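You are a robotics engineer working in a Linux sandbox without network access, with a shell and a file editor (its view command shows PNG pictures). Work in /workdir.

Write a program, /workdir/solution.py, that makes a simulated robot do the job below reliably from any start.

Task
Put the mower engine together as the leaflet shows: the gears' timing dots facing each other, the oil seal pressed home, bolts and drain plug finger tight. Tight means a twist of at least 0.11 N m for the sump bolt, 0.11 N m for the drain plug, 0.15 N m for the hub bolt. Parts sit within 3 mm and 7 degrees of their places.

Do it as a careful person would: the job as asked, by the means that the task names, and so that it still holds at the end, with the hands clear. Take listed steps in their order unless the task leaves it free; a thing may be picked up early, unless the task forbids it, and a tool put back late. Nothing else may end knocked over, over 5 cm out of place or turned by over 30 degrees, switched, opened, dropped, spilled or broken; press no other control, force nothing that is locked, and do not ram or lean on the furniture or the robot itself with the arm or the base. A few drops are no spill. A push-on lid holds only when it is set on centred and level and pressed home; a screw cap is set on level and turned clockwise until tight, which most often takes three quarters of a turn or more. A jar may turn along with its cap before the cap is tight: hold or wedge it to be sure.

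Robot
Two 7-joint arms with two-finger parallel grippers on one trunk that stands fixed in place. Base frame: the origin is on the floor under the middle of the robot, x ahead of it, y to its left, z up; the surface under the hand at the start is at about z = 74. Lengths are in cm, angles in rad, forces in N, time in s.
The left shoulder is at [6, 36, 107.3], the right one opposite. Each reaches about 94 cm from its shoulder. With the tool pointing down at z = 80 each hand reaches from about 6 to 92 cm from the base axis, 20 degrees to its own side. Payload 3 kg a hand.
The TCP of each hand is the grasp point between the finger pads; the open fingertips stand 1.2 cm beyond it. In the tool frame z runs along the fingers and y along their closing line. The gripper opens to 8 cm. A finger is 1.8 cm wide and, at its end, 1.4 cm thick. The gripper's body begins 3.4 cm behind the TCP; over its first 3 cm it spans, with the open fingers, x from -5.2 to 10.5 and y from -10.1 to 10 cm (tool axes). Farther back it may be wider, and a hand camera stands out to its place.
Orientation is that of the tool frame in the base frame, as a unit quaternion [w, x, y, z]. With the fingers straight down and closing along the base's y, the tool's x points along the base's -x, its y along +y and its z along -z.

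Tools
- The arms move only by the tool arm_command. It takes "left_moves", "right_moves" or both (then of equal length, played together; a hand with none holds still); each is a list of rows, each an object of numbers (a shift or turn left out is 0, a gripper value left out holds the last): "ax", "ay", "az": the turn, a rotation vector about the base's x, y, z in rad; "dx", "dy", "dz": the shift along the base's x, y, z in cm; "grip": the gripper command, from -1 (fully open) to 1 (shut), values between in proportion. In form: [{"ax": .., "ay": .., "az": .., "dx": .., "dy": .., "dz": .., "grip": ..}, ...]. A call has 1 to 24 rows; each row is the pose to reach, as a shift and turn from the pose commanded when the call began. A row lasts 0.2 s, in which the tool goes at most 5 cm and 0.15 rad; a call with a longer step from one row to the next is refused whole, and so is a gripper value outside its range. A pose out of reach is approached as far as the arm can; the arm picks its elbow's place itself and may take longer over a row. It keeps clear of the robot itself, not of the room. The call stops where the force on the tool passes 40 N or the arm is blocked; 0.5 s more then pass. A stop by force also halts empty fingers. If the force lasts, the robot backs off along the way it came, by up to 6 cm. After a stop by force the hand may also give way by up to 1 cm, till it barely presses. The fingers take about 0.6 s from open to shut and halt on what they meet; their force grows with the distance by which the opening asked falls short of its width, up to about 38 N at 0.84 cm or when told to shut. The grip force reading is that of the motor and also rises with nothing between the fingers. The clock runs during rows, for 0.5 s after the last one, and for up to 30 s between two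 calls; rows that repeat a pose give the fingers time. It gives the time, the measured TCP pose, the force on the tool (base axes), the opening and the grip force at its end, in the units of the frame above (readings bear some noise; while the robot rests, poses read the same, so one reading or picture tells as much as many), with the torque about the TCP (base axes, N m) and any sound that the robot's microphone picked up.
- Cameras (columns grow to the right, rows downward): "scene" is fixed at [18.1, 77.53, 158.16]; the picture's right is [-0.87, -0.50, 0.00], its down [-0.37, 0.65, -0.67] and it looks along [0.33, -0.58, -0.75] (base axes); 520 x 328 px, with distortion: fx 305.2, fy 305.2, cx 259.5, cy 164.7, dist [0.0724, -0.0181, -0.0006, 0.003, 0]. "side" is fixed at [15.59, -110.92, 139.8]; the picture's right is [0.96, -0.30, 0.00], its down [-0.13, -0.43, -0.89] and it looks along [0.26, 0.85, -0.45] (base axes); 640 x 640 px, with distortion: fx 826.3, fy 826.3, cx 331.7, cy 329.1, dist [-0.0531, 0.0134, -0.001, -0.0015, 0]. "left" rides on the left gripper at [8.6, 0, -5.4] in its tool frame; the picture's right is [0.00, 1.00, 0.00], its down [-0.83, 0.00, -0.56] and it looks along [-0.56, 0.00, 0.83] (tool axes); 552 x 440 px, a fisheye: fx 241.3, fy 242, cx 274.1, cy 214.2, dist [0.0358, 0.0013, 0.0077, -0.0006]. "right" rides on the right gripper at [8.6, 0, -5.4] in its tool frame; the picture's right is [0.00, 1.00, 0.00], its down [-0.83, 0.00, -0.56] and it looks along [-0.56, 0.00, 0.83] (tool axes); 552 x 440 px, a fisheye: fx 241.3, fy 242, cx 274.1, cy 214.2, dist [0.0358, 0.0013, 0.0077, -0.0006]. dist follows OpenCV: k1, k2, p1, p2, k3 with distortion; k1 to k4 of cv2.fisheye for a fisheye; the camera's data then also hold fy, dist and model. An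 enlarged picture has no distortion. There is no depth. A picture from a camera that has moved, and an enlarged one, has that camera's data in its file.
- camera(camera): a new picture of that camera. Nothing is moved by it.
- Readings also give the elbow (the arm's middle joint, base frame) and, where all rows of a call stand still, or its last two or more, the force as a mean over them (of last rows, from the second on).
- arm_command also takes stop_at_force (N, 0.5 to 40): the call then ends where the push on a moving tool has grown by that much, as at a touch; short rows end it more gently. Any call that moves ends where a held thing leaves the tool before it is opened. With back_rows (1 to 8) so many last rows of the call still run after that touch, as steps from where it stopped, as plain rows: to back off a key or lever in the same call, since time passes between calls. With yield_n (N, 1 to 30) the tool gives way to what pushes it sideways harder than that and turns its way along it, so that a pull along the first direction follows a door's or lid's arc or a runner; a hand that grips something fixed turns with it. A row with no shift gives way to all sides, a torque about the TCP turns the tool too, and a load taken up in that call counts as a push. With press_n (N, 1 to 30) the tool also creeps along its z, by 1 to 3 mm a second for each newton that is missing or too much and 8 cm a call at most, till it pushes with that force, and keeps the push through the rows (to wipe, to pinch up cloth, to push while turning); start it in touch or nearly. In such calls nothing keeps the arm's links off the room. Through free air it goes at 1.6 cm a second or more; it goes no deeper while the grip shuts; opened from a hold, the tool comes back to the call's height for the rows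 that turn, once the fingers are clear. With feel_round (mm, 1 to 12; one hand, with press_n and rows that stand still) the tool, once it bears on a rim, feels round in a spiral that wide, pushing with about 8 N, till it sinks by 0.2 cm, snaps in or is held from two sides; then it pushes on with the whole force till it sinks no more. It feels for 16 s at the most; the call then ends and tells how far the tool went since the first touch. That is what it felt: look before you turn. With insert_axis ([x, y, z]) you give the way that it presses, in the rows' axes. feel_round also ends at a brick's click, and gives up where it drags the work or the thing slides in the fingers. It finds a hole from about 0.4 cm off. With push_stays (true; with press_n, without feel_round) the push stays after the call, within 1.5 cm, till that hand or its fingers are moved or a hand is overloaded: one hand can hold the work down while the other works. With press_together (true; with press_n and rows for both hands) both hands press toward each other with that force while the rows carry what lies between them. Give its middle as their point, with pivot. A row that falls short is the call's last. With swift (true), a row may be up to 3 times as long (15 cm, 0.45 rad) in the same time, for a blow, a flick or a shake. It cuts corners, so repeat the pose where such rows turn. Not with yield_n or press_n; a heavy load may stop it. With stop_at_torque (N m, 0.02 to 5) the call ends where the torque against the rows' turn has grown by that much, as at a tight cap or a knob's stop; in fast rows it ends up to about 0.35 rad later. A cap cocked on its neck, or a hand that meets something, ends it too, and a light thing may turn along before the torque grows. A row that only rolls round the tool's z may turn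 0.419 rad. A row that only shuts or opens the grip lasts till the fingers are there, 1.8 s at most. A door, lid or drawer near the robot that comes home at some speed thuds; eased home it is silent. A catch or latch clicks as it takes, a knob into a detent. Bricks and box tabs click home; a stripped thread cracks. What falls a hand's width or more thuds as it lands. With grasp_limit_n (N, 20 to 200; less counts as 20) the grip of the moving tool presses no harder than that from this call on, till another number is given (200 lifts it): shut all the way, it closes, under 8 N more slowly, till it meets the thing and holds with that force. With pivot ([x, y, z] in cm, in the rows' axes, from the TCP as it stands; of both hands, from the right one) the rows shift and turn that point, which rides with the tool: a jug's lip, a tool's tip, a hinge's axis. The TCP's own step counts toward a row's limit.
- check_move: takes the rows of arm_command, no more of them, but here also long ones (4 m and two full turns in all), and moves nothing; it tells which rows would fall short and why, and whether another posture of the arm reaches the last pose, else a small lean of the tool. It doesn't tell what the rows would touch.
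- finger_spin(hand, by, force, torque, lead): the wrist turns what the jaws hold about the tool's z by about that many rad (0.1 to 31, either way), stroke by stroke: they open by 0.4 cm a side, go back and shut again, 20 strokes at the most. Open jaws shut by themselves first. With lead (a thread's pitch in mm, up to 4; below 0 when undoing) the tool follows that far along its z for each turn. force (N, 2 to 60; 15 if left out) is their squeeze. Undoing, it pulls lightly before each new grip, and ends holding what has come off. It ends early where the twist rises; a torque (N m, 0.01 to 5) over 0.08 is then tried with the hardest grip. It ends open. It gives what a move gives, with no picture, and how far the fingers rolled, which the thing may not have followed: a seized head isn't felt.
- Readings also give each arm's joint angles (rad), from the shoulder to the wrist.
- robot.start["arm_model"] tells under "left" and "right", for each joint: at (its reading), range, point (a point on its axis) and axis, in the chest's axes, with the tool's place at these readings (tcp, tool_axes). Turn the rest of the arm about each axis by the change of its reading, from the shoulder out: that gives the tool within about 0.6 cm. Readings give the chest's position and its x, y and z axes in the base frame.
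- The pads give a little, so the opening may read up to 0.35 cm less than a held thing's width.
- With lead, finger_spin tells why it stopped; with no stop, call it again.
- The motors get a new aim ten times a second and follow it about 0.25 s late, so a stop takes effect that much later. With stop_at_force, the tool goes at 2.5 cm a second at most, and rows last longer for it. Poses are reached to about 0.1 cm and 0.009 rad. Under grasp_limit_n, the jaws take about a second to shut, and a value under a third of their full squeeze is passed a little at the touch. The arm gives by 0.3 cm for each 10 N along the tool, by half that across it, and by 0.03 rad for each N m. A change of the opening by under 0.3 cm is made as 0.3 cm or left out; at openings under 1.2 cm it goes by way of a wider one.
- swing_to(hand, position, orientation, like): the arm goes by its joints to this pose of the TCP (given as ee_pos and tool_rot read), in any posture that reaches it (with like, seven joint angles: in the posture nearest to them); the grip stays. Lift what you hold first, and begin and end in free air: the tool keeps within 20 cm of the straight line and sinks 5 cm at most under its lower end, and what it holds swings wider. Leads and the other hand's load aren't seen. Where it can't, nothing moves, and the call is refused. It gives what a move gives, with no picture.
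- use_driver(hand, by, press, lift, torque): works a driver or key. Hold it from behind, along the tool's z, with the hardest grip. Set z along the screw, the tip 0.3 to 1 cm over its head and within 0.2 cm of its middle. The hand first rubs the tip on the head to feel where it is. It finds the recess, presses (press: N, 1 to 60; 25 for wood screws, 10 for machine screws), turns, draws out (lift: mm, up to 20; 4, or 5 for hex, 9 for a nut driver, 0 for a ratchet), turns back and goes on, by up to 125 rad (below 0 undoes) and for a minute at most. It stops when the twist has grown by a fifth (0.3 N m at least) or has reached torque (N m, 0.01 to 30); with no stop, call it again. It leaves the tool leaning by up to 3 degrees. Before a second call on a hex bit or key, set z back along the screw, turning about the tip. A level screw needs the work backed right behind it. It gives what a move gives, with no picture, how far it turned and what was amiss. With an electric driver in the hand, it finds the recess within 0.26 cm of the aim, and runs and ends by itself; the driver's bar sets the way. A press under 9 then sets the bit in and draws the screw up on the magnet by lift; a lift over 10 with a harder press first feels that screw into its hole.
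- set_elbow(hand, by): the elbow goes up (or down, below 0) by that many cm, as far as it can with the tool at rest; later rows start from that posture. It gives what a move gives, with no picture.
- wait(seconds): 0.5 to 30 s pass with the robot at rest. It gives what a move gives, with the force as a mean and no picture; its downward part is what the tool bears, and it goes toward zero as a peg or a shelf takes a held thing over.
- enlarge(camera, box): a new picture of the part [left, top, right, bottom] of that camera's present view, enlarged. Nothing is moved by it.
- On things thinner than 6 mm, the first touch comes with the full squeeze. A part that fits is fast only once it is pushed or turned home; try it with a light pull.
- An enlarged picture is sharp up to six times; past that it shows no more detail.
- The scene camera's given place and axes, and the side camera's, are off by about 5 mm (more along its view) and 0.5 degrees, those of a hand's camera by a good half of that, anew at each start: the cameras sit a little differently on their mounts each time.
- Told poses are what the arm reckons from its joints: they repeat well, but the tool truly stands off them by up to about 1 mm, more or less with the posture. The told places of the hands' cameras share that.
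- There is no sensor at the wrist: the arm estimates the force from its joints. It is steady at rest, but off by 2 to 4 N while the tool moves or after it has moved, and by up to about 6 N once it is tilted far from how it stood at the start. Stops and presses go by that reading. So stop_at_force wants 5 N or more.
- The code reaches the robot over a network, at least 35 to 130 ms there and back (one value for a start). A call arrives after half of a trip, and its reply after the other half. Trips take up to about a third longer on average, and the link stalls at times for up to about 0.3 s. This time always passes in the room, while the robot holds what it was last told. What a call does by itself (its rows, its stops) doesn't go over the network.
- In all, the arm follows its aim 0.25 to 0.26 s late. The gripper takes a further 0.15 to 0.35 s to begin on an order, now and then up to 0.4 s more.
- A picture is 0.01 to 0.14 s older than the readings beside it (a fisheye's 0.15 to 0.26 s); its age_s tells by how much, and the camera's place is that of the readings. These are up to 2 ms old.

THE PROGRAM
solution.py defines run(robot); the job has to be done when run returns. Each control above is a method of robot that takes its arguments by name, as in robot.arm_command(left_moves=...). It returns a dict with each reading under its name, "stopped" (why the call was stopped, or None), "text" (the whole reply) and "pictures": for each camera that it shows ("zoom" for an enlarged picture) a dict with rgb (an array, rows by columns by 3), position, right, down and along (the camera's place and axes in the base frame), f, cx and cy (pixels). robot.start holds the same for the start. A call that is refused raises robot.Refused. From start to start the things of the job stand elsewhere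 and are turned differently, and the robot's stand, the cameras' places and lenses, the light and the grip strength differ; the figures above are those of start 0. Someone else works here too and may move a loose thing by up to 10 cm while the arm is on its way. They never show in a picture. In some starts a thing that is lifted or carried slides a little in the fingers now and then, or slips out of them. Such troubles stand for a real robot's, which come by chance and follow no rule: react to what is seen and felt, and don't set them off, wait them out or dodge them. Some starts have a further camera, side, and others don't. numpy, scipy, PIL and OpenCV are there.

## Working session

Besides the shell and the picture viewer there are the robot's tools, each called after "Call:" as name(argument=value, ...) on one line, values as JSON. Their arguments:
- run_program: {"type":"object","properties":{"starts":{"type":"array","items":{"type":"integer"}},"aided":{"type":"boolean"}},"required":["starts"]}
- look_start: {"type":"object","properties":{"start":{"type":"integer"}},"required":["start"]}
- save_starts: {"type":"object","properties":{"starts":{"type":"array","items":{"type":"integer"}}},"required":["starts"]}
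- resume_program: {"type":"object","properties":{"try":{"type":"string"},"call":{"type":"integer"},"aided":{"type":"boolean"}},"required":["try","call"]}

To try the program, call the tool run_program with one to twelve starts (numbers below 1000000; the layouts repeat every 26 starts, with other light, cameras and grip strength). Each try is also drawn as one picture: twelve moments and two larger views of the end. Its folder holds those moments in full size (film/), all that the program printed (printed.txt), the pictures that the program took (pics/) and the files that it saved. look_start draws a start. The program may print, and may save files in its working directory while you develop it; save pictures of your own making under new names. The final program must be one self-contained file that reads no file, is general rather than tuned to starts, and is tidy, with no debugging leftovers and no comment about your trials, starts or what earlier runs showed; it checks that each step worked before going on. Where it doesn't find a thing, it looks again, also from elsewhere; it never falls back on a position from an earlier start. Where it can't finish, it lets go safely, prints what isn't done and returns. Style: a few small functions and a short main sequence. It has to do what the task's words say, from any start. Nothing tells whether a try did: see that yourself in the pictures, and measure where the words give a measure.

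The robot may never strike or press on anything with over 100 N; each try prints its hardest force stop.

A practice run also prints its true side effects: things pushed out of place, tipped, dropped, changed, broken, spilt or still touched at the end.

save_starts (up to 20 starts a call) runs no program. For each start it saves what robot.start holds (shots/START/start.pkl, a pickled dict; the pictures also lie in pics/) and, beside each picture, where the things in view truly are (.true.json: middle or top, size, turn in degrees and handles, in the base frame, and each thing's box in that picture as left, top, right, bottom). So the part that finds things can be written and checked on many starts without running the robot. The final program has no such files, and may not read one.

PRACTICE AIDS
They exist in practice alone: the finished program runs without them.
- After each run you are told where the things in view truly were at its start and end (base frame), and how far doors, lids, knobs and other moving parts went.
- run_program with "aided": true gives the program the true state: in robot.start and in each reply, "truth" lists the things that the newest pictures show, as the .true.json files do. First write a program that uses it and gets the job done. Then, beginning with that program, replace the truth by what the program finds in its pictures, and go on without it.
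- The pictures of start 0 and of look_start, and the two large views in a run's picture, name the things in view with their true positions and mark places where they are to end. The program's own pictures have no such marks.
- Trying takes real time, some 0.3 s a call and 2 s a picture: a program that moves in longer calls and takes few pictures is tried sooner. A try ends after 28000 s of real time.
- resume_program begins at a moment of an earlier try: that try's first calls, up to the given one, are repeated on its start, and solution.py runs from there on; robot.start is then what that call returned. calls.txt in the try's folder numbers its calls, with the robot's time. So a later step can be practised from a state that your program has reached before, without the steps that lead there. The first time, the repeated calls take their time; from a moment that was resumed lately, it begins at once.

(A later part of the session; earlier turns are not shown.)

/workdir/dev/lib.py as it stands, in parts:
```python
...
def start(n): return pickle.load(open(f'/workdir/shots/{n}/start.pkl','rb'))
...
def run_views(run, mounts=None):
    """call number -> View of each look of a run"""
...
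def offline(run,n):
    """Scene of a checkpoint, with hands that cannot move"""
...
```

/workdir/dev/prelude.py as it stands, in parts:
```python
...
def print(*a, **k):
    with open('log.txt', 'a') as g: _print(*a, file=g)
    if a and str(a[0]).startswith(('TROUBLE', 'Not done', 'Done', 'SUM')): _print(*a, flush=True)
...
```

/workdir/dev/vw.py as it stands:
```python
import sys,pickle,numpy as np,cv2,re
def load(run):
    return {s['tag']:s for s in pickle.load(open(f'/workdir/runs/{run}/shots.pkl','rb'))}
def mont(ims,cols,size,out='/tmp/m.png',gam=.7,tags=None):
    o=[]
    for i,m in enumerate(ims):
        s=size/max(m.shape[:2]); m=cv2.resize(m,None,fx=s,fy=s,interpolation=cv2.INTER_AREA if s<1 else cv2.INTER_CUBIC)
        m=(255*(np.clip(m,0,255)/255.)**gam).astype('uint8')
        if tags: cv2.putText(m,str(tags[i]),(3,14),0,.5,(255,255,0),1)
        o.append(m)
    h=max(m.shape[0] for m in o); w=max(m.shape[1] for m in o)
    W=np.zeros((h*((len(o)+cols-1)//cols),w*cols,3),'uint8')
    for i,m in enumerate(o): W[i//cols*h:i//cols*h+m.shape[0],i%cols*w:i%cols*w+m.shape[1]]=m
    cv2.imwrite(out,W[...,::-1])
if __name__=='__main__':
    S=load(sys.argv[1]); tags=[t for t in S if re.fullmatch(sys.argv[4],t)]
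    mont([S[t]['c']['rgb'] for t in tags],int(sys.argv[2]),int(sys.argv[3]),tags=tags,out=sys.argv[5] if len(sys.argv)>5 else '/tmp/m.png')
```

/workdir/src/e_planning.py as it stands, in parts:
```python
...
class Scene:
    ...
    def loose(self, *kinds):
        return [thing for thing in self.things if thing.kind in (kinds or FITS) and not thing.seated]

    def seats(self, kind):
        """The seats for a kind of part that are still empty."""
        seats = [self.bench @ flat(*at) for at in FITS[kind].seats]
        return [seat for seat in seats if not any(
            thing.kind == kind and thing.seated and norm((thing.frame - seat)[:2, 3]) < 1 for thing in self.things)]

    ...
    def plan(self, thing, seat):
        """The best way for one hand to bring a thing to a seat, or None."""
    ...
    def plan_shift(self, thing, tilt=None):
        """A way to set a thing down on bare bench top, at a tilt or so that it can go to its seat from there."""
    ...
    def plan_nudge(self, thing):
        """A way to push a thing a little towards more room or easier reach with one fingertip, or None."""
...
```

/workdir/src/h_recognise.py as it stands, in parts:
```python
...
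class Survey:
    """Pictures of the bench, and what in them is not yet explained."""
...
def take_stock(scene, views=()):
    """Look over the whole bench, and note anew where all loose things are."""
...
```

Call:
run_program(starts=[26,27,28,29,30,31,32,33,34,35,36,37], aided=true)

```text
start 26: the simulator could not run this start; take another

start 27: the program ran to its end; ended at 2245 s after 1081 calls; force stops 0; side effects: none; picture: runs/045_start27/film.png
truly, at the start (base frame, cm): crank gear middle [79.4, 26.9, 75.1], turned 50.0 degrees; camshaft middle [66.0, 34.8, 78.0], turned -52.0 degrees; governor gear middle [49.5, 0.9, 75.1], turned 108.0 degrees; governor spool middle [66.7, -7.6, 74.7], turned -45.0 degrees; oil strainer middle [74.0, -20.1, 75.5], turned 140.0 degrees; thrust washer middle [39.5, -38.5, 75.5], turned -90.0 degrees; dowel pin middle [41.4, -13.2, 75.2], turned 121.0 degrees; dowel pin middle [64.3, -62.5, 75.2], turned 97.0 degrees; sump gasket middle [61.1, -43.8, 75.3], turned -90.0 degrees; sump cover middle [47.7, 18.8, 76.6], turned 68.0 degrees; drive pulley middle [75.8, 14.9, 74.9], turned 33.0 degrees; drive hub middle [65.2, 5.6, 75.6], turned 88.0 degrees; oil seal middle [73.2, -14.1, 74.4], turned -114.0 degrees; sump bolt middle [39.8, -22.8, 74.7], turned -154.0 degrees; sump bolt middle [46.2, -59.6, 74.6], turned -152.0 degrees; sump bolt middle [54.8, -56.3, 74.6], turned -49.0 degrees
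truly, at the end (base frame, cm): crank gear middle [53.0, -17.2, 82.1], turned -90.0 degrees; camshaft middle [53.0, -11.8, 80.4], turned -89.0 degrees; governor gear middle [48.0, -13.1, 82.1], turned 131.0 degrees; oil strainer middle [47.6, -19.6, 81.3], turned 20.0 degrees; thrust washer middle [53.0, -17.2, 83.3], turned 150.0 degrees; dowel pin middle [52.1, -6.1, 82.0], turned 22.0 degrees; dowel pin middle [51.1, -23.5, 82.0], turned 113.0 degrees; sump gasket middle [51.4, -14.8, 82.1], turned -90.0 degrees; sump cover middle [51.4, -14.8, 84.8], turned -90.0 degrees; drive pulley middle [53.0, -17.2, 88.8], turned 123.0 degrees; drive hub middle [53.0, -17.2, 91.3], turned 179.0 degrees; oil seal middle [53.0, -17.2, 87.3], turned -98.0 degrees; sump bolt middle [45.0, -22.1, 84.3], turned -74.0 degrees; sump bolt middle [57.3, -22.0, 84.3], turned -1.0 degrees; sump bolt middle [46.7, -9.3, 84.3], turned 152.0 degrees; sump bolt middle [57.5, -8.2, 84.3], turned 22.0 degrees
SUM t2244 1081 calls cpu 448 FAILED [] ['crank gear was let fall at [17, 20, 6].', 'dowel was let fall at [-1, 17, 10].']

start 28: the simulator could not run this start; take another

start 29: the program ran to its end; ended at 1910 s after 935 calls; force stops 3, the hardest at 114 N; side effects: none; picture: runs/045_start29/film.png
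truly, at the start (base frame, cm): crank gear middle [80.4, 20.2, 75.1], turned -5.0 degrees; camshaft middle [75.0, 50.4, 78.0], turned 93.0 degrees; governor gear middle [73.8, 22.2, 75.1], turned -147.0 degrees; governor spool middle [41.7, 33.7, 74.7], turned 100.0 degrees; oil strainer middle [55.5, -2.5, 75.5], turned 83.0 degrees; thrust washer middle [44.5, -3.5, 75.5], turned -90.0 degrees; dowel pin middle [40.0, -6.6, 75.2], turned 166.0 degrees; dowel pin middle [52.1, -27.8, 75.2], turned 109.0 degrees; sump gasket middle [66.1, -8.8, 75.3], turned -90.0 degrees; sump cover middle [49.8, 53.9, 76.6], turned -91.0 degrees; drive pulley middle [86.9, 59.3, 74.9], turned 107.0 degrees; drive hub middle [61.0, 33.9, 75.6], turned -29.0 degrees; oil seal middle [44.9, -21.1, 74.4], turned -169.0 degrees; sump bolt middle [52.9, 5.4, 74.6], turned -51.0 degrees; sump bolt middle [42.6, 17.1, 74.6], turned -154.0 degrees; sump bolt middle [47.8, 6.7, 74.7], turned 119.0 degrees
truly, at the end (base frame, cm): crank gear middle [58.0, 17.8, 82.1], turned -90.0 degrees; camshaft middle [58.0, 23.2, 80.4], turned -89.0 degrees; governor gear middle [53.0, 21.8, 82.1], turned 42.0 degrees; governor spool middle [53.0, 21.9, 83.8], turned -79.0 degrees; oil strainer middle [52.6, 15.4, 81.3], turned -52.0 degrees; thrust washer middle [58.0, 17.8, 83.3], turned 106.0 degrees; dowel pin middle [56.1, 11.5, 82.0], turned 93.0 degrees; dowel pin middle [57.1, 28.9, 82.0], turned 158.0 degrees; sump gasket middle [56.4, 20.2, 82.1], turned -90.0 degrees; sump cover middle [56.4, 20.2, 84.8], turned -90.0 degrees; drive pulley middle [58.0, 17.8, 88.8], turned -103.0 degrees; drive hub middle [58.0, 17.8, 91.3], turned -150.0 degrees; oil seal middle [58.0, 17.8, 87.3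], turned -34.0 degrees; sump bolt middle [62.3, 13.0, 84.3], turned 1.0 degrees; sump bolt middle [51.7, 25.7, 84.3], turned -178.0 degrees; sump bolt middle [62.5, 26.8, 84.3], turned 150.0 degrees
SUM t1908 935 calls cpu 320 FAILED [] ['gasket was let fall at [10, -21, 15].', 'gasket met something on its way.', 'gasket met something on its way.']

start 30: the simulator could not run this start; take another

start 31: the program ran to its end; ended at 1732 s after 856 calls; force stops 0; side effects: none; picture: runs/045_start31/film.png
truly, at the start (base frame, cm): crank gear middle [33.6, 24.1, 75.1], turned -130.0 degrees; camshaft middle [80.2, 57.2, 78.0], turned -166.0 degrees; governor gear middle [62.3, 29.2, 75.1], turned 36.0 degrees; governor spool middle [61.0, 20.9, 74.7], turned 114.0 degrees; oil strainer middle [39.3, 2.5, 75.5], turned 130.0 degrees; thrust washer middle [34.5, -3.5, 75.5], turned -90.0 degrees; dowel pin middle [33.8, 4.5, 75.2], turned -98.0 degrees; dowel pin middle [30.4, -6.9, 75.2], turned -27.0 degrees; sump gasket middle [56.1, -8.8, 75.3], turned -90.0 degrees; sump cover middle [42.7, 46.0, 76.6], turned -86.0 degrees; drive pulley middle [59.6, 42.6, 74.9], turned 36.0 degrees; drive hub middle [69.2, 40.5, 75.6], turned 82.0 degrees; oil seal middle [68.9, 12.3, 74.4], turned -170.0 degrees; sump bolt middle [67.8, 8.7, 74.7], turned -70.0 degrees; sump bolt middle [60.3, 7.0, 74.6], turned -151.0 degrees; sump bolt middle [36.6, -25.6, 74.7], turned 115.0 degrees
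truly, at the end (base frame, cm): crank gear middle [48.0, 17.8, 82.1], turned -91.0 degrees; camshaft middle [48.0, 23.2, 80.4], turned -89.0 degrees; governor gear middle [43.0, 21.9, 82.1], turned -4.0 degrees; governor spool middle [43.0, 21.9, 83.8], turned 46.0 degrees; oil strainer middle [42.6, 15.4, 81.3], turned 160.0 degrees; thrust washer middle [48.0, 17.9, 83.3], turned 136.0 degrees; dowel pin middle [47.1, 28.9, 82.0], turned -70.0 degrees; dowel pin middle [46.0, 11.5, 82.0], turned -104.0 degrees; sump gasket middle [46.3, 20.2, 82.1], turned -90.0 degrees; sump cover middle [46.4, 20.2, 84.8], turned -90.0 degrees; drive pulley middle [48.0, 17.8, 88.8], turned 6.0 degrees; drive hub middle [48.0, 17.8, 91.3], turned 52.0 degrees; oil seal middle [48.0, 17.8, 87.3], turned -147.0 degrees; sump bolt middle [41.7, 25.7, 84.3], turned 151.0 degrees; sump bolt middle [52.3, 13.0, 84.3], turned -23.0 degrees; sump bolt middle [39.9, 12.9, 84.3], turned -76.0 degrees
SUM t1731 856 calls cpu 303 FAILED [] ['spool is not where it was.']

start 32: the program ran to its end; ended at 3776 s after 1657 calls; force stops 0; side effects: none; picture: runs/045_start32/film.png
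truly, at the start (base frame, cm): crank gear middle [94.0, 34.0, 75.1], turned -169.0 degrees; camshaft middle [71.6, 6.9, 78.0], turned 161.0 degrees; governor gear middle [54.9, -10.5, 75.1], turned -61.0 degrees; governor spool middle [86.5, 40.4, 74.7], turned -158.0 degrees; oil strainer middle [82.4, -18.3, 75.5], turned 106.0 degrees; thrust washer middle [54.5, -28.5, 75.5], turned -90.0 degrees; dowel pin middle [54.3, 1.2, 75.2], turned -65.0 degrees; dowel pin middle [66.3, -41.7, 75.2], turned 8.0 degrees; sump gasket middle [76.1, -33.8, 75.3], turned -90.0 degrees; sump cover middle [58.3, 30.7, 76.6], turned -125.0 degrees; drive pulley middle [90.1, 22.9, 74.9], turned 144.0 degrees; drive hub middle [78.9, 31.9, 75.6], turned 159.0 degrees; oil seal middle [74.8, -45.9, 74.4], turned -57.0 degrees; sump bolt middle [67.3, -50.7, 74.6], turned -126.0 degrees; sump bolt middle [57.9, -39.9, 74.6], turned -178.0 degrees; sump bolt middle [53.1, -15.2, 74.6], turned 74.0 degrees
truly, at the end (base frame, cm): crank gear middle [94.0, 34.1, 75.1], turned -170.0 degrees; camshaft middle [68.0, -1.8, 80.4], turned -89.0 degrees; governor gear middle [63.0, -3.2, 82.1], turned -94.0 degrees; governor spool middle [63.0, -3.2, 83.8], turned -167.0 degrees; oil strainer middle [62.6, -9.6, 81.3], turned 91.0 degrees; thrust washer middle [68.0, -7.2, 82.2], turned 121.0 degrees; dowel pin middle [67.1, 3.9, 82.3], turned -89.0 degrees; dowel pin middle [66.1, -13.5, 82.0], turned -145.0 degrees; sump gasket middle [66.4, -4.8, 82.1], turned -90.0 degrees; sump cover middle [66.4, -4.8, 84.8], turned -90.0 degrees; drive pulley middle [68.0, -7.2, 88.8], turned 3.0 degrees; drive hub middle [68.0, -7.2, 91.3], turned 130.0 degrees; oil seal middle [68.0, -7.2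, 87.3], turned -164.0 degrees; sump bolt middle [72.3, -12.0, 84.3], turned 73.0 degrees; sump bolt middle [61.7, 0.7, 84.3], turned 134.0 degrees; sump bolt middle [60.0, -12.1, 84.3], turned -115.0 degrees
TROUBLE crank gear swing_to was refused: it found no way there; nothing moved
SUM t3774 1653 calls cpu 1044 FAILED ['crank gear'] ['g_to was refused: it found no way there; nothing moved.', 'g_to was refused: it found no way there; nothing moved.', 'g_to was refused: it found no way there; nothing moved.', 'g_to was refused: it found no way there; nothing moved.', 'dowel was let fall at [0, -29, 5].', 'seal has been moved.', 'gasket was let fall at [9, -21, 11].', 'sump bolt slipped out.', 'and gets at the sump bolt.', 'fingers did not get down to the sump bolt.', 'drain plug was let fall at [-4, 18, 7].', 'pulley was let fall at [6, 4, 20].']

start 33: the simulator could not run this start; take another

start 34: the simulator could not run this start; take another

start 35: the program did not end by itself; ended at 91 s after 55 calls; force stops 0; side effects: none; picture: runs/045_start35/film.png
truly, at the start (base frame, cm): crank gear middle [76.4, 39.9, 75.1], turned -28.0 degrees; camshaft middle [45.6, 11.5, 78.0], turned 26.0 degrees; governor gear middle [88.4, 55.4, 75.1], turned 53.0 degrees; governor spool middle [75.4, 9.9, 74.7], turned -174.0 degrees; oil strainer middle [55.8, -34.6, 75.5], turned -9.0 degrees; thrust washer middle [44.5, -13.5, 75.5], turned -90.0 degrees; dowel pin middle [80.3, -13.8, 75.2], turned -68.0 degrees; dowel pin middle [58.8, -38.7, 75.2], turned -153.0 degrees; sump gasket middle [66.1, -18.8, 75.3], turned -90.0 degrees; sump cover middle [50.3, 43.3, 76.6], turned 111.0 degrees; drive pulley middle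 [62.0, 26.3, 74.9], turned -58.0 degrees; drive hub middle [72.2, 1.5, 75.6], turned -152.0 degrees; oil seal middle [70.2, 16.8, 74.4], turned 89.0 degrees; sump bolt middle [44.9, -2.3, 74.6], turned 176.0 degrees; sump bolt middle [48.9, -34.2, 74.6], turned 174.0 degrees; sump bolt middle [63.4, -31.2, 75.2], turned -91.0 degrees
truly, at the end (base frame, cm): crank gear middle [76.4, 39.9, 75.1], turned -28.0 degrees; camshaft middle [45.6, 11.5, 78.0], turned 26.0 degrees; governor gear middle [88.4, 55.4, 75.1], turned 53.0 degrees; governor spool middle [75.4, 9.9, 74.7], turned -174.0 degrees; oil strainer middle [55.8, -34.6, 75.5], turned -9.0 degrees; thrust washer middle [44.5, -13.5, 75.5], turned -90.0 degrees; dowel pin middle [80.3, -13.8, 75.2], turned -68.0 degrees; dowel pin middle [58.8, -38.7, 75.2], turned -153.0 degrees; sump gasket middle [66.1, -18.8, 75.3], turned -90.0 degrees; sump cover middle [50.3, 43.3, 76.6], turned 111.0 degrees; drive pulley middle [62.0, 26.3, 74.9], turned -58.0 degrees; drive hub middle [72.2, 1.5, 75.6], turned -152.0 degrees; oil seal middle [70.2, 16.8, 74.4], turned 89.0 degrees; sump bolt middle [44.9, -2.3, 74.6], turned 176.0 degrees; sump bolt middle [48.9, -34.2, 74.6], turned 174.0 degrees; sump bolt middle [63.4, -31.2, 75.2], turned -91.0 degrees

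start 36: the simulator could not run this start; take another

start 37: the simulator could not run this start; take another
```

```bash
cd /workdir; ls runs | grep 045 | tr '\n' ' '; for s in 26 35; do ls runs/045_start$s 2>&1| head -20 | tr '\n' ' '; tail -3 runs/045_start$s/log.txt | cut -c1-200; tail -3 runs/045_start$s/printed.txt; done; dmesg 2>/dev/null | tail -8; free -m; cat dev/lg
```

```text
045_start26 045_start27 045_start28 045_start29 045_start30 045_start31 045_start32 045_start33 045_start34 045_start35 045_start36 045_start37 log.txt pics printed.txt solution.py start.pkl truth.pkl views.pkl    53 t85 swing r   -> [-23.02, -64.95, 37.95] side -180 tilt 0.2 F[0.7, 0.3, -0.6] M[-0.11, 0.12, -0.1] o8.01 g0.1 dq 0.04 q [-0.782, -0.642, -0.042, 2.55, -0.023, 1.236, -0.81] w2
   54 t88 swing l   -> [17.87, 42.32, 34.07] side 90 tilt 15.0 F[0.7, 1.9, -0.5] M[-0.13, 0.33, 0.0] o8.01 g0.0 dq 0.04 q [-0.086, 0.309, 0.014, 1.648, -0.288, 1.182, -1.529] w2
   56 t90 swing l   -> [-6.68, 44.84, 34.03] side 150 tilt 0.1 F[1.6, 1.7, 0.3] M[-0.13, 0.18, 0.01] o8.01 g0.1 dq 0.00 q [-0.283, -0.396, 0.0, 2.461, 0.0, 1.077, -0.806] w1
calls.txt film film.png log.txt pics printed.txt solution.py start.pkl truth.pkl views.pkl    50 t85 swing l   -> [14.46, 13.24, 34.02] side 60 tilt 15.2 F[0.1, 0.4, -1.8] M[0.05, 0.05, -0.09] o7.99 g0.2 dq 0.03 q [0.293, 0.372, -0.01, 1.566, -0.279, 1.154, -1.707] w1
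   52 t88 swing l   -> [17.94, 42.19, 34.01] side 90 tilt 15.1 F[0.5, 0.6, -1.4] M[-0.1, 0.12, -0.1] o7.99 g0.1 dq 0.01 q [-0.089, 0.506, -0.056, 1.354, -0.246, 1.253, -1.635] w1
   54 t90 swing l   -> [-6.68, 44.86, 34.09] side 150 tilt 0.0 F[-0.1, -0.2, -1.6] M[-0.01, 0.11, -0.02] o7.99 g0.1 dq 0.02 q [-0.333, -0.201, -0.016, 2.269, -0.003, 1.072, -0.869] w1
               total        used        free      shared  buff/cache   available
Mem:            3984         367        3588          13         263        3616
Swap:              0           0           0
#!/bin/bash
# lg RUN FROM TO [regex] [width]: compact log between call numbers
awk -v a=$2 -v b=$3 '/^ +[0-9]+ t/{n=$1} /^>>/{n=$3} n>=a && n<=b' /workdir/runs/$1/log.txt | sed -E 's/ M\[[^]]*\]//; s/ q \[[^]]*\]//; s/; the commanded pose.*//; s/\(the readings are from.*//; s/, -?0\.0, -?0\.0, -?0\.0\]/]/; s/the force on the tool changed by as much as was asked/TOUCH/; s/stop_at_force/saf/; s/np.float64//g; s/ turned \[0. 0. 0.\]//; s/ axis \[0. 0. 1.\]//; s/ +/ /g; s/, /,/g' | grep -E "${4:-.}" | cut -c1-${5:-180}
```

```bash
cd /workdir; grep -n "Trouble\|^>> \(install\|take_stock\)" runs/045_start29/log.txt | sed -n 8,22p; n=$(grep -B3 "gasket was let fall" runs/045_start29/log.txt | grep -oE "^ +[0-9]+ t" | tail -1 | tr -dc 0-9); dev/lg 045_start29 $((n-3)) $((n+150)) '^[^ ]|stopped|REFUSED|heard' 260
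```

```text
333:>> install 288 t625 dowel
394:>> install 340 t724 dowel
434:>> install 373 t779 gasket
452:Trouble: the gasket was let fall at [10, -21, 15].
458:>> take_stock 392 t833
503:>> install 439 t956 gasket
523:Trouble: the gasket met something on its way.
530:Trouble: the gasket met something on its way.
536:>> take_stock 463 t1011
567:>> install 504 t1118 gasket
611:>> install 539 t1181 cover
647:>> install 569 t1240 sump bolt
689:>> install 598 t1310 sump bolt
730:>> install 626 t1362 sump bolt
772:>> install 655 t1419 sump bolt
>> insert 385 t820 left cost 6.5 w0.87 o1.77 to [0.0,0.0,8.7]/0
 388 t828 arm_c l 2x[0.0,0.0,0.0] g1.9 -> [7.55,-11.75,16.36] side -150 tilt 29.5 F[-0.4,-0.3,1.6] o1.9 g0.1 w2 heard: thud
Trouble: the gasket was let fall at [10,-21,15].
>> withdraw 388 t828
>> take_stock 392 t833
CONFIRM hub bolt@[6.9,-12.4,0.9]/74L True [0.42] [0.66 0.59 0.04]
EXAMINE 439 gasket@[10.4,-19.3,0.0] -> gasket@[10.8,-19.3,1.1] score 0.91 [0.93 0.86 0.01 1.4 ] 
STOCK ['leaflet@[27.5,-2.5,13.0]','cover@[-6.6,33.7,2.6]','hub@[3.0,16.1,1.7]','pulley@[28.8,41.5,0.8]','seal@[-13.1,-38.9,0.4]','drain plug@[-6.0,-37.3,4.6]','sump bolt@[-15.5,-0.7,0.7]/84','sump bolt@[-10.2,-11.2,0.6]/83','sump bolt@[-5.1,-12.4,0.7]/84','sum
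CHECKPOINT 439 {'after': 'stock'}
>> install 439 t956 gasket
>> approach 439 t956 gasket@[10.8,-19.3,1.1] right cost 7.8 w0.87 o1.77 to [0.0,0.0,8.5]/0
>> pick 448 t984 gasket@[10.9,-19.4,1.2] right cost 7.8 w0.87 o1.77 to [0.0,0.0,8.5]/0
>> insert 451 t991 right cost 7.8 w0.87 o1.77 to [0.0,0.0,8.5]/0
 455 t998 swing r -> [6.57,-2.61,23.38] side 79 tilt 49.6 F[-0.5,2.0,10.2] o0.22 g18.5 dq 0.07 w2 stopped (right hand): the force on the tool passed its limit at 73 N 
Trouble: the gasket met something on its way.
>> withdraw 455 t998
>> set_down 455 t998 
 459 t1005 swing r -> [15.37,-16.89,16.23] side 80 tilt 46.0 F[-3.5,1.8,0.9] o0.12 g18.3 dq 0.09 w2 stopped (right hand): the force on the tool passed its limit at 114 N 
Trouble: the gasket met something on its way.
>> withdraw 459 t1005
>> take_stock 463 t1011
EXAMINE 504 gasket@[21.1,-19.4,0.2] -> gasket@[21.1,-19.4,0.7]/6 score 0.94 [0.95 0.86 0. 1.67] 
STOCK ['leaflet@[27.0,-2.5,13.0]','cover@[-6.6,33.6,2.6]','hub@[2.9,16.1,1.7]','pulley@[28.8,41.5,0.8]','seal@[-13.1,-38.9,0.4]','drain plug@[-5.9,-37.3,4.6]','sump bolt@[-5.1,-12.4,0.7]/84','sump bolt@[-15.4,-0.8,0.7]/83','sump bolt@[-10.2,-11.2,0.7]/83','sum
CHECKPOINT 504 {'after': 'stock'}
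>> install 504 t1118 gasket
>> approach 504 t1118 gasket@[21.1,-19.4,0.7]/6 right cost 7.1 w0.87 o1.77 to [0.0,-0.0,8.7]/0
>> pick 513 t1144 gasket@[21.2,-19.4,1.0]/6 right cost 7.1 w0.87 o1.77 to [0.0,-0.0,8.7]/0
>> insert 516 t1153 right cost 7.1 w0.87 o1.77 to [0.0,-0.0,8.7]/0
>> gauge 536 t1181 gasket@[0.0,0.0,8.1] 2.18
GAUGE gasket -0.02 z 7.98 share 0.86
CHECKPOINT 539 {'after': ['gasket']}
```

```bash
cd /workdir; dev/lg 045_start32 0 125 '^[^ ]|stopped|REFUSED|heard' 420 | head -50
```

```text
BENCH [67.628 -6.991 73.942] 0.14780351774083406
BENCH [67.983 -7.131 73.97 ] 0.159786348150855
>> take_stock 37 t59 
CONFIRM camshaft@[3.6,14.1,4.0] True [0.65] [0.86 0.78 0.07]
CONFIRM sump bolt@[-10.1,-32.7,0.7]/84L True [0.59] [0.89 0.98 0.1 ]
CONFIRM sump bolt@[-0.7,-43.6,0.7]/84L True [0.57] [0.76 0.95 0.04]
CONFIRM sump bolt@[-14.8,-8.1,0.6]/83L True [0.54] [0.81 0.97 0.04]
CONFIRM hub bolt@[-10.5,-27.3,0.9]/74L True [0.56] [0.81 0.82 0.03]
CONFIRM dowel@[-13.7,8.3,1.1] True [0.6] [0.8 0.99 0.02]
CONFIRM dowel@[-1.7,-34.6,1.2] True [0.6] [0.88 0.96 0.03]
STOCK ['leaflet@[24.5,3.6,13.0]','gasket@[9.7,-29.1,1.2]','cover@[-9.8,35.1,2.7]','camshaft@[3.6,14.1,4.0]','hub@[11.0,39.1,1.6]','pulley@[22.1,30.1,0.9]','crank gear@[26.0,41.2,1.1]','washer@[-13.5,-21.5,1.5]','governor gear@[-13.1,-3.4,1.1]','seal@[6.9,-38.8,0.4]','drain plug@[-5.9,-37.4,4.6]','strainer@[14.4,-11.1,1.5]','spool@[18.5,47.6,0.7]','sump bolt@[-7.5,-13.3,0.6]/84','sump bolt@[-10.1,-32.7,0.7]/84','sump 
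CHECKPOINT 83 {'after': 'stock'}
>> install 83 t253 crank gear
>> approach 83 t253 crank gear@[26.0,41.2,1.1] left cost 5.5 w3.1 o4.0 to [0.0,0.0,7.8]/0
REPLAN
>> approach 89 t268 crank gear@[25.9,41.2,1.1] left cost 5.8 w3.1 o4.0 to [0.0,0.0,7.8]/0
>> pick 97 t287 crank gear@[25.9,41.2,1.1] left cost 5.8 w3.1 o4.0 to [0.0,0.0,7.8]/0
>> insert 100 t294 left cost 5.8 w3.1 o4.0 to [0.0,0.0,7.8]/0
 REFUSED swing_to {'hand': 'left','position': [90.06449860443018,17.54763531635992,81.19958123491219],'orientation': [0.05255585642199863,-0.3419959941773771,0.9152030743942973,-0.2065912741177714],'like': [0.11042165873950766,1.439052382658534,0.18922523476409525,0.492178965456192,0.16541390292655192,0.9288256205972942,0.7430480523906879]} it found no way there; nothing moved
Trouble: swing_to was refused: it found no way there; nothing moved.
>> withdraw 102 t298
>> set_down 102 t298 
>> take_stock 111 t314
```

```bash
cd /workdir; grep -E "^ +(44[89]|45[0-9]|460) t" runs/045_start29/log.txt | cut -c1-330; grep -E "^ +(9[89]|10[0-9]) t|REFUSED" runs/045_start32/log.txt | cut -c1-420 | head -20; ls runs/045_start29/pics | sed -n '100,400p' | grep -c scene; ls runs/045_start29/film | head -20 | tr '\n' ' '
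```

```text
   449 t986 arm_c r 2x[0.0, 0.0, 0.0, 0.0, 0.0, 0.0] g1.8  -> [16.25, -20.5, 5.48] side 79 tilt 46.6 F[-0.8, -0.7, 1.1] M[-0.28, -0.07, 0.11] o1.8 g0.0 w1
   450 t989 arm_c r 9x[-0.0, 0.0, -3.49, -0.0, 0.0, 0.0] {'stop_at_force': 10.0} -> [16.3, -20.52, 1.98] side 79 tilt 46.6 F[-0.1, 0.0, 3.3] M[-0.51, -0.03, 0.1] o1.8 g0.1 w1
   451 t991 arm_c r 2x[0.0, 0.0, 0.0, 0.0, 0.0, 0.0] g0.0 {'grasp_limit_n': 20} -> [16.35, -20.47, 2.02] side 79 tilt 46.6 F[2.9, -0.2, 2.5] M[-0.47, -0.07, -0.1] o0.76 g21.8 w2
   452 t994 arm_c r 12x[0.0, 0.0, 9.17, 0.0, 0.0, 0.0]  -> [16.27, -20.5, 11.14] side 80 tilt 46.6 F[0.0, 0.0, 1.4] M[-0.31, -0.09, -0.02] o0.7 g20.0 w4
   453 t996 swing r   -> [13.83, -13.54, 21.16] side 80 tilt 48.1 F[-0.8, 0.6, 1.8] M[-0.59, -0.01, -0.08] o0.7 g19.2 dq 0.01 q [0.262, 0.684, 0.262, 1.564, 0.967, 0.642, 1.442] w2
   454 t997 swing r   -> [10.53, -7.61, 21.43] side 79 tilt 49.3 F[7.8, -6.8, 4.8] M[-0.43, -0.14, 0.12] o0.62 g18.2 dq 0.01 q [0.368, 0.672, 0.271, 1.59, 1.051, 0.518, 1.445] w2
   455 t998 swing r   -> [6.57, -2.61, 23.38] side 79 tilt 49.6 F[-0.5, 2.0, 10.2] M[-0.41, 0.01, -0.2] o0.22 g18.5 dq 0.07 q [0.473, 0.63, 0.269, 1.623, 1.082, 0.429, 1.497] w2 stopped (right hand): the force on the tool passed its limit at 73 N (the readings are from after the stop); the commanded pose is now the measured one
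   456 t1000 arm_c r 3x[0.0, 0.0, 0.0, 0.0, 0.0, 0.0]  -> [6.53, -2.62, 23.52] side 79 tilt 49.6 F[-0.2, 0.6, 14.3] M[-0.64, 0.19, -0.13] o0.2 g17.6 w3
   457 t1002 swing r   -> [11.15, -6.95, 21.57] side 80 tilt 47.9 F[-0.3, 0.9, 7.7] M[-0.5, 0.02, -0.26] o0.48 g17.7 dq 0.00 q [0.379, 0.698, 0.264, 1.545, 0.972, 0.531, 1.518] w2
   458 t1003 swing r   -> [14.03, -13.42, 21.33] side 80 tilt 46.6 F[-4.0, 2.5, 1.3] M[-0.64, -0.3, -0.36] o0.08 g31.7 dq 0.01 q [0.288, 0.688, 0.23, 1.541, 0.935, 0.663, 1.484] w2
   459 t1005 swing r   -> [15.37, -16.89, 16.23] side 80 tilt 46.0 F[-3.5, 1.8, 0.9] M[-0.54, -0.29, -0.36] o0.12 g18.3 dq 0.09 q [0.215, 0.773, 0.257, 1.522, 0.923, 0.668, 1.4] w2 stopped (right hand): the force on the tool passed its limit at 114 N (the readings are from after the stop); the commanded pose is now the measured 
   460 t1006 arm_c r 2x[0.0, 0.0, 0.0, 0.0, 0.0, 0.0] g1.1  -> [15.38, -16.85, 16.25] side 80 tilt 45.9 F[-3.0, -0.4, 0.7] M[-0.39, -0.23, -0.26] o1.12 g0.0 w1
   98 t289 arm_c l 2x[0.0, 0.0, 0.0, 0.0, 0.0, 0.0] g4.0  -> [25.66, 41.34, 6.28] side -34 tilt 50.0 F[0.5, 1.7, -1.0] M[-0.38, -0.1, -0.2] o4.0 g0.0 w1
   99 t292 arm_c l 10x[-0.02, -0.01, -3.52, 0.0, 0.0, -0.0] {'stop_at_force': 10.0} -> [25.67, 41.37, 2.8] side -34 tilt 50.0 F[1.2, 1.0, -1.1] M[-0.24, 0.0, -0.22] o4.0 g0.1 w2
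   100 t294 arm_c l 2x[0.0, 0.0, 0.0, 0.0, 0.0, 0.0] g0.0 {'grasp_limit_n': 200} -> [25.67, 41.37, 2.81] side -34 tilt 50.0 F[1.4, 0.9, -1.0] M[-0.25, 0.0, -0.22] o3.0 g29.8 w1
   101 t296 arm_c l 7x[0.0, 0.0, 4.41, 0.0, 0.0, 0.0]  -> [25.63, 41.32, 7.19] side -34 tilt 50.0 F[1.9, 1.8, -0.7] M[-0.28, -0.01, -0.2] o3.0 g30.1 w2
   102 t298 swing l   -> [24.54, 32.8, 7.24] side -95 tilt 38.6 F[1.1, 1.3, -1.1] M[-0.29, 0.06, -0.38] o3.0 g29.3 dq 0.00 q [-0.009, 1.335, 0.178, 0.75, 0.527, 0.656, 1.237] w2
   REFUSED swing_to {'hand': 'left', 'position': [90.06449860443018, 17.54763531635992, 81.19958123491219], 'orientation': [0.05255585642199863, -0.3419959941773771, 0.9152030743942973, -0.2065912741177714], 'like': [0.11042165873950766, 1.439052382658534, 0.18922523476409525, 0.492178965456192, 0.16541390292655192, 0.9288256205972942, 0.7430480523906879]} it found no way there; nothing moved
   103 t300 arm_c l 3x[0.0, 0.0, 0.0, -0.0, -0.0, -0.0]  -> [24.54, 32.81, 7.26] side -95 tilt 38.6 F[1.1, 1.2, -1.3] M[-0.27, 0.07, -0.37] o3.0 g29.8 w1
   104 t302 swing l   -> [25.67, 41.4, 7.15] side -34 tilt 50.3 F[1.6, 0.9, -1.1] M[-0.07, -0.17, -0.21] o3.0 g30.3 dq 0.02 q [-0.091, 1.293, 0.187, 0.876, 0.946, 0.429, 1.667] w2
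   105 t304 arm_c l 5x[0.0, 0.0, -2.38, 0.0, 0.0, 0.0] {'stop_at_force': 10.0} -> [25.68, 41.37, 4.79] side -34 tilt 50.2 F[1.4, 1.1, -0.7] M[-0.16, 0.06, -0.19] o3.0 g30.4 w2
   107 t307 arm_c l 9x[0.02, -0.0, -1.95, 0.0, 0.0, -0.0] {'stop_at_force': 10.0} -> [25.66, 41.38, 2.87] side -34 tilt 50.2 F[1.2, 1.6, -1.3] M[-0.41, -0.07, -0.17] o3.0 g30.2 w2
   108 t308 arm_c l 2x[0.0, 0.0, 0.0, 0.0, 0.0, 0.0] g4.5  -> [25.67, 41.38, 2.89] side -34 tilt 50.2 F[1.1, 1.6, -0.8] M[-0.41, -0.1, -0.17] o4.51 g0.0 w1
   109 t311 arm_c l 8x[-0.05, -0.0, 2.53, 0.0, -0.0, -0.0]  -> [25.68, 41.3, 5.4] side -34 tilt 50.2 F[0.9, 1.6, -1.3] M[-0.36, -0.19, -0.08] o4.51 g0.0 w1
   REFUSED swing_to {'hand': 'left', 'position': [90.14674531408139, 17.630623452431657, 81.14290201332742], 'orientation': [0.05395788993121183, -0.3366108360417179, 0.9172607673151878, -0.20594750767566886], 'like': [0.10188407285451734, 1.4247555259600055, 0.20737605620845592, 0.5219808256697994, 0.14557240792723927, 0.9143008730900908, 0.7331899933140726]} it found no way there; nothing moved
   REFUSED swing_to {'hand': 'left', 'position': [90.22242734114513, 17.59472235561646, 81.15392186106166], 'orientation': [0.05406942587521562, -0.34229148835053214, 0.91599388566647, -0.20215893650774874], 'like': [0.1191012674662365, 1.4890988332848685, 0.19029560763166786, 0.39897458223531046, 0.1456396907356436, 0.9713418454429642, 0.758091913951264]} it found no way there; nothing moved
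   REFUSED swing_to {'hand': 'left', 'position': [90.11464894263342, 17.57226468549704, 81.14313021762025], 'orientation': [0.05311407292946417, -0.3426308606854682, 0.9150574512074097, -0.2060408929134655], 'like': [0.1054711008993208, 1.4247111327031439, 0.19683420384006392, 0.5214575838259862, 0.15647409674413176, 0.9137402124364171, 0.744190185341467]} it found no way there; nothing moved
28
00_0s.png 01_53s.png 02_167s.png 03_306s.png 04_440s.png 05_660s.png 06_984s.png 07_1183s.png 08_1364s.png 09_1581s.png 10_1764s.png 11_1910s.png 
```

```bash
cd /workdir; cat > dev/t15.py <<'EOF'
from dry import *
import lib,resource,tracemalloc
rss=lambda:resource.getrusage(0).ru_maxrss//1024
print('import',rss())
run,n='045_start32',83; old=offline(run,n); scene=offline(run,n); V=run_views(run); vs=[v for c,v in V.items() if c<=n and 'model' not in v.lens][:16]; del V
print('views',rss(),[v.rgb.shape for v in vs[::4]])
tracemalloc.start()
scene.things=scene.things[:2]; lib.overview=lambda sc:vs; Survey.confirm=lambda sv,t,tint:True
def wrapm(name):
    f=getattr(Survey,name)
    def g(*a):
        tracemalloc.reset_peak(); t0=time.time(); r=f(*a); c,p=tracemalloc.get_traced_memory(); print(name,a[1] if name=='find' else '',c>>20,p>>20,f'{time.time()-t0:.1f}s'); return r
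    setattr(Survey,name,g)
for nme in ('__init__','find','find_leaflet','find_rest'): wrapm(nme)
take_stock(scene)
for kind in ('gasket','cover','sump bolt','hub'):
    tracemalloc.reset_peak(); t=scene.loose(kind)[0]; scene.plan(t,scene.seats(kind)[0]); print('plan',kind,tracemalloc.get_traced_memory()[1]>>20)
    tracemalloc.reset_peak(); scene.plan_shift(t); print('shift',kind,tracemalloc.get_traced_memory()[1]>>20)
tracemalloc.reset_peak(); scene.plan_nudge(t); print('nudge',kind,tracemalloc.get_traced_memory()[1]>>20)
EOF
dev/r dev/t15.py
```

```text
import 81
views 451 [(552, 552, 3), (552, 552, 3), (552, 552, 3), (552, 552, 3)]
__init__  136 178 0.7s
find_leaflet  136 162 0.6s
find gasket 173 287 6.6s
find cover 211 330 7.8s
find camshaft 285 399 3.6s
find hub 285 406 3.4s
find pulley 285 414 3.9s
find crank gear 285 414 3.2s
find washer 285 414 3.9s
find governor gear 285 414 5.6s
find seal 285 414 1.0s
find drain plug 285 414 5.7s
find strainer 285 414 14.5s
find spool 285 414 13.4s
find sump bolt 285 429 23.1s
find hub bolt 285 414 6.5s
find dowel 285 414 6.1s
find_rest  285 342 0.2s
plan gasket 394
shift gasket 313
plan cover 316
shift cover 317
plan sump bolt 282
shift sump bolt 321
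plan hub 293
shift hub 483
nudge hub 396
```

```bash
cd /workdir; dev/lg 045_start32 400 1700 '^(>> (inst|shift|nudge|withdraw)|Trouble|EXAMINE|LEADS|REPLAN|TROUBLE)|stopped.*(limit|left|block)|REFUSED' 210 | head -100
```

```text
>> install 414 t1001 spool
>> install 447 t1056 dowel
 469 t1099 arm_c l 9x[0.0,0.0,-1.6] {'saf': 10} -> [-0.81,10.89,10.5] side 105 tilt 0.2 F[-0.3,0.2,-0.2] o0.89 g30.1 w2 stopped in row 6 (left hand): TOUCH
 470 t1101 arm_c l 7x[-0.06,-0.02,-1.11] {'saf': 10} -> [-0.85,10.85,10.31] side 105 tilt 0.2 F[-0.4,-0.7,-4.5] o0.89 g30.2 w2 stopped in row 4 (left hand): TOUCH
 471 t1102 arm_c l 6x[-0.02,0.02,-0.92] {'saf': 10} -> [-0.81,10.86,10.2] side 105 tilt 0.2 F[-1.1,0.0,-1.9] o0.89 g30.6 w2 stopped in row 5 (left hand): TOUCH
 472 t1104 arm_c l 6x[-0.06,0.01,-0.81] {'saf': 10} -> [-0.8,10.87,10.12] side 105 tilt 0.2 F[-0.3,-0.1,-1.6] o0.89 g29.9 w2 stopped in row 4 (left hand): TOUCH
>> install 494 t1144 dowel
Trouble: the dowel was let fall at [0,-29,5].
>> withdraw 511 t1181
EXAMINE 562 dowel@[-1.9,-30.2,0.5]/90 -> dowel@[-2.1,-30.1,0.4]/90 score 0.68 [0.72 0.83 0.03 0.64] 
>> install 562 t1313 dowel
>> nudge 570 t1356 dowel@[-2.0,-30.1,0.5]/90 right cost 9.4 wNone o7.5 to [-0.9,-35.4,0.4]/90
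EXAMINE 582 dowel@[-0.8,-32.8,0.5]/90 -> dowel@[-0.3,-33.7,0.5]/90 score 0.79 [0.81 0.9 0.03 0.4 ] 
>> nudge 591 t1425 dowel@[-0.2,-33.6,0.5]/90 right cost 8.6 wNone o7.5 to [1.3,-37.2,0.5]/90
EXAMINE 603 dowel@[0.0,-36.6,0.5]/90 -> dowel@[0.7,-37.0,0.5]/90 score 0.66 [0.68 0.87 0.02 0.4 ] 
>> nudge 612 t1494 dowel@[0.8,-36.9,0.5]/90 right cost 6.6 wNone o7.5 to [1.6,-42.0,0.5]/90
EXAMINE 624 dowel@[1.9,-39.7,0.5]/90 -> dowel@[2.5,-40.2,0.5]/90 score 0.64 [0.66 0.83 0.02 0.31] 
Trouble: the seal has been moved.
>> withdraw 628 t1553
>> install 666 t1649 dowel
>> nudge 674 t1695 dowel@[2.5,-40.3,0.5]/90 right cost 6.8 wNone o7.5 to [5.0,-39.9,0.5]/90
EXAMINE 686 dowel@[5.4,-39.4,0.5]/90 -> dowel@[5.7,-40.9,0.5]/90 score 0.66 [0.67 0.9 0.02 0.35] 
>> nudge 695 t1764 dowel@[5.6,-41.1,0.6]/90 right cost 6.3 wNone o7.5 to [10.4,-40.6,0.5]/90
EXAMINE 707 dowel@[8.6,-41.3,0.5]/90 -> dowel@[7.5,-40.5,0.5]/90 score 0.57 [0.58 0.86 0.02 0.29] 
>> nudge 716 t1835 dowel@[7.4,-40.5,0.5]/90 right cost 6.7 wNone o7.5 to [9.2,-45.6,0.5]/90
EXAMINE 728 dowel@[8.9,-43.1,0.5]/90 -> dowel@[10.3,-42.7,0.5]/90 score 0.67 [0.68 0.91 0.02 0.3 ] 
>> shift 737 t1881 dowel@[10.3,-42.8,0.5]/90 right cost 8.1 wNone o1.75 to [-12.1,20.0,0.3]/0
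EXAMINE 766 dowel@[-12.0,19.9,1.5] -> dowel@[-11.9,20.1,1.2] score 0.65 [0.65 0.98 0.02 0.81] 
>> install 817 t2020 gasket
Trouble: the gasket was let fall at [9,-21,11].
>> withdraw 831 t2062
LEADS gasket trail [ 8.5 -21.4 11.2] [[7,-22,3],[9,-21,6]]
EXAMINE 885 gasket@[7.4,-21.7,2.7] -> gasket@[8.6,-22.8,1.9]/10 score 0.82 [0.83 0.86 0.01 1.66] 
>> install 885 t2193 gasket
>> install 912 t2248 cover
>> install 943 t2309 sump bolt
>> install 972 t2367 sump bolt
>> install 1006 t2431 sump bolt
>> shift 1015 t2460 sump bolt@[-7.6,-13.3,0.7]/83 right cost 2.5 wNone o1.25 to [-9.5,21.6,0.4]/84
 1021 t2474 swing r -> [-14.04,-3.52,14.13] side -49 tilt 3.3 F[-2.2,1.6,-0.5] o0.0 g21.8 dq 0.11 w2 heard: thud stopped (right hand): the held thing left the tool
Trouble: the sump bolt slipped out.
>> withdraw 1021 t2474
EXAMINE 1071 sump bolt@[-11.8,-7.0,0.6]/83 -> sump bolt@[-11.9,-6.8,0.7]/84 score 0.84 [0.86 0.98 0.05 0.06] 
>> install 1071 t2584 sump bolt
>> shift 1079 t2606 sump bolt@[-11.9,-6.9,0.6]/84 left cost 5.2 wNone o5.75 to [-13.3,24.2,0.4]/84
>> install 1120 t2689 sump bolt
REPLAN
Trouble: no hand gets at the sump bolt.
>> withdraw 1126 t2708
EXAMINE 1173 sump bolt@[-10.1,-32.6,0.4]/80 -> sump bolt@[-10.1,-32.8,0.6]/83 score 0.75 [0.81 0.96 0.09 0.38] 
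>> install 1173 t2831 sump bolt
>> shift 1181 t2863 hub bolt@[-10.5,-27.2,0.9]/74 right cost 8.6 wNone o2.5 to [-10.4,22.0,0.4]/74
>> shift 1206 t2915 drain plug@[-6.1,-37.3,4.6] right cost 4.4 wNone o2.5 to [-12.1,32.0,0.0]/0
>> shift 1236 t2971 sump bolt@[-10.1,-32.7,0.7]/84 right cost 8.0 wNone o3.25 to [-2.0,21.4,0.4]/83
Trouble: the fingers did not get down to the sump bolt.
>> withdraw 1239 t2976
>> install 1275 t3037 sump bolt
REPLAN
>> nudge 1291 t3103 sump bolt@[-10.1,-32.8,0.8]/84 right cost 10.9 wNone o7.5 to [-11.3,-30.4,0.4]/83
EXAMINE 1303 sump bolt@[-10.1,-29.8,0.7]/84 -> sump bolt@[-9.9,-29.2,0.7]/83 score 0.60 [0.63 0.97 0.07 0.13] 
>> shift 1312 t3150 sump bolt@[-9.9,-29.2,0.7]/84 right cost 4.1 wNone o5.75 to [0.2,22.8,0.4]/83
>> install 1359 t3234 drain plug
Trouble: the drain plug was let fall at [-4,18,7].
>> withdraw 1378 t3272
EXAMINE 1425 drain plug@[-4.5,17.7,1.0]/66 -> drain plug@[-4.2,17.9,0.8] score 0.73 [0.73 0.97 0.02 0.24] 
>> install 1425 t3367 drain plug
>> install 1453 t3413 seal
>> install 1503 t3509 pulley
Trouble: the pulley was let fall at [6,4,20].
>> withdraw 1522 t3545
EXAMINE 1569 pulley@[14.3,17.6,0.7] -> pulley@[14.3,17.6,0.9] score 0.78 [0.79 0.94 0.03 0.76] 
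>> install 1569 t3638 pulley
>> install 1595 t3683 hub
>> install 1624 t3725 hub bolt
```

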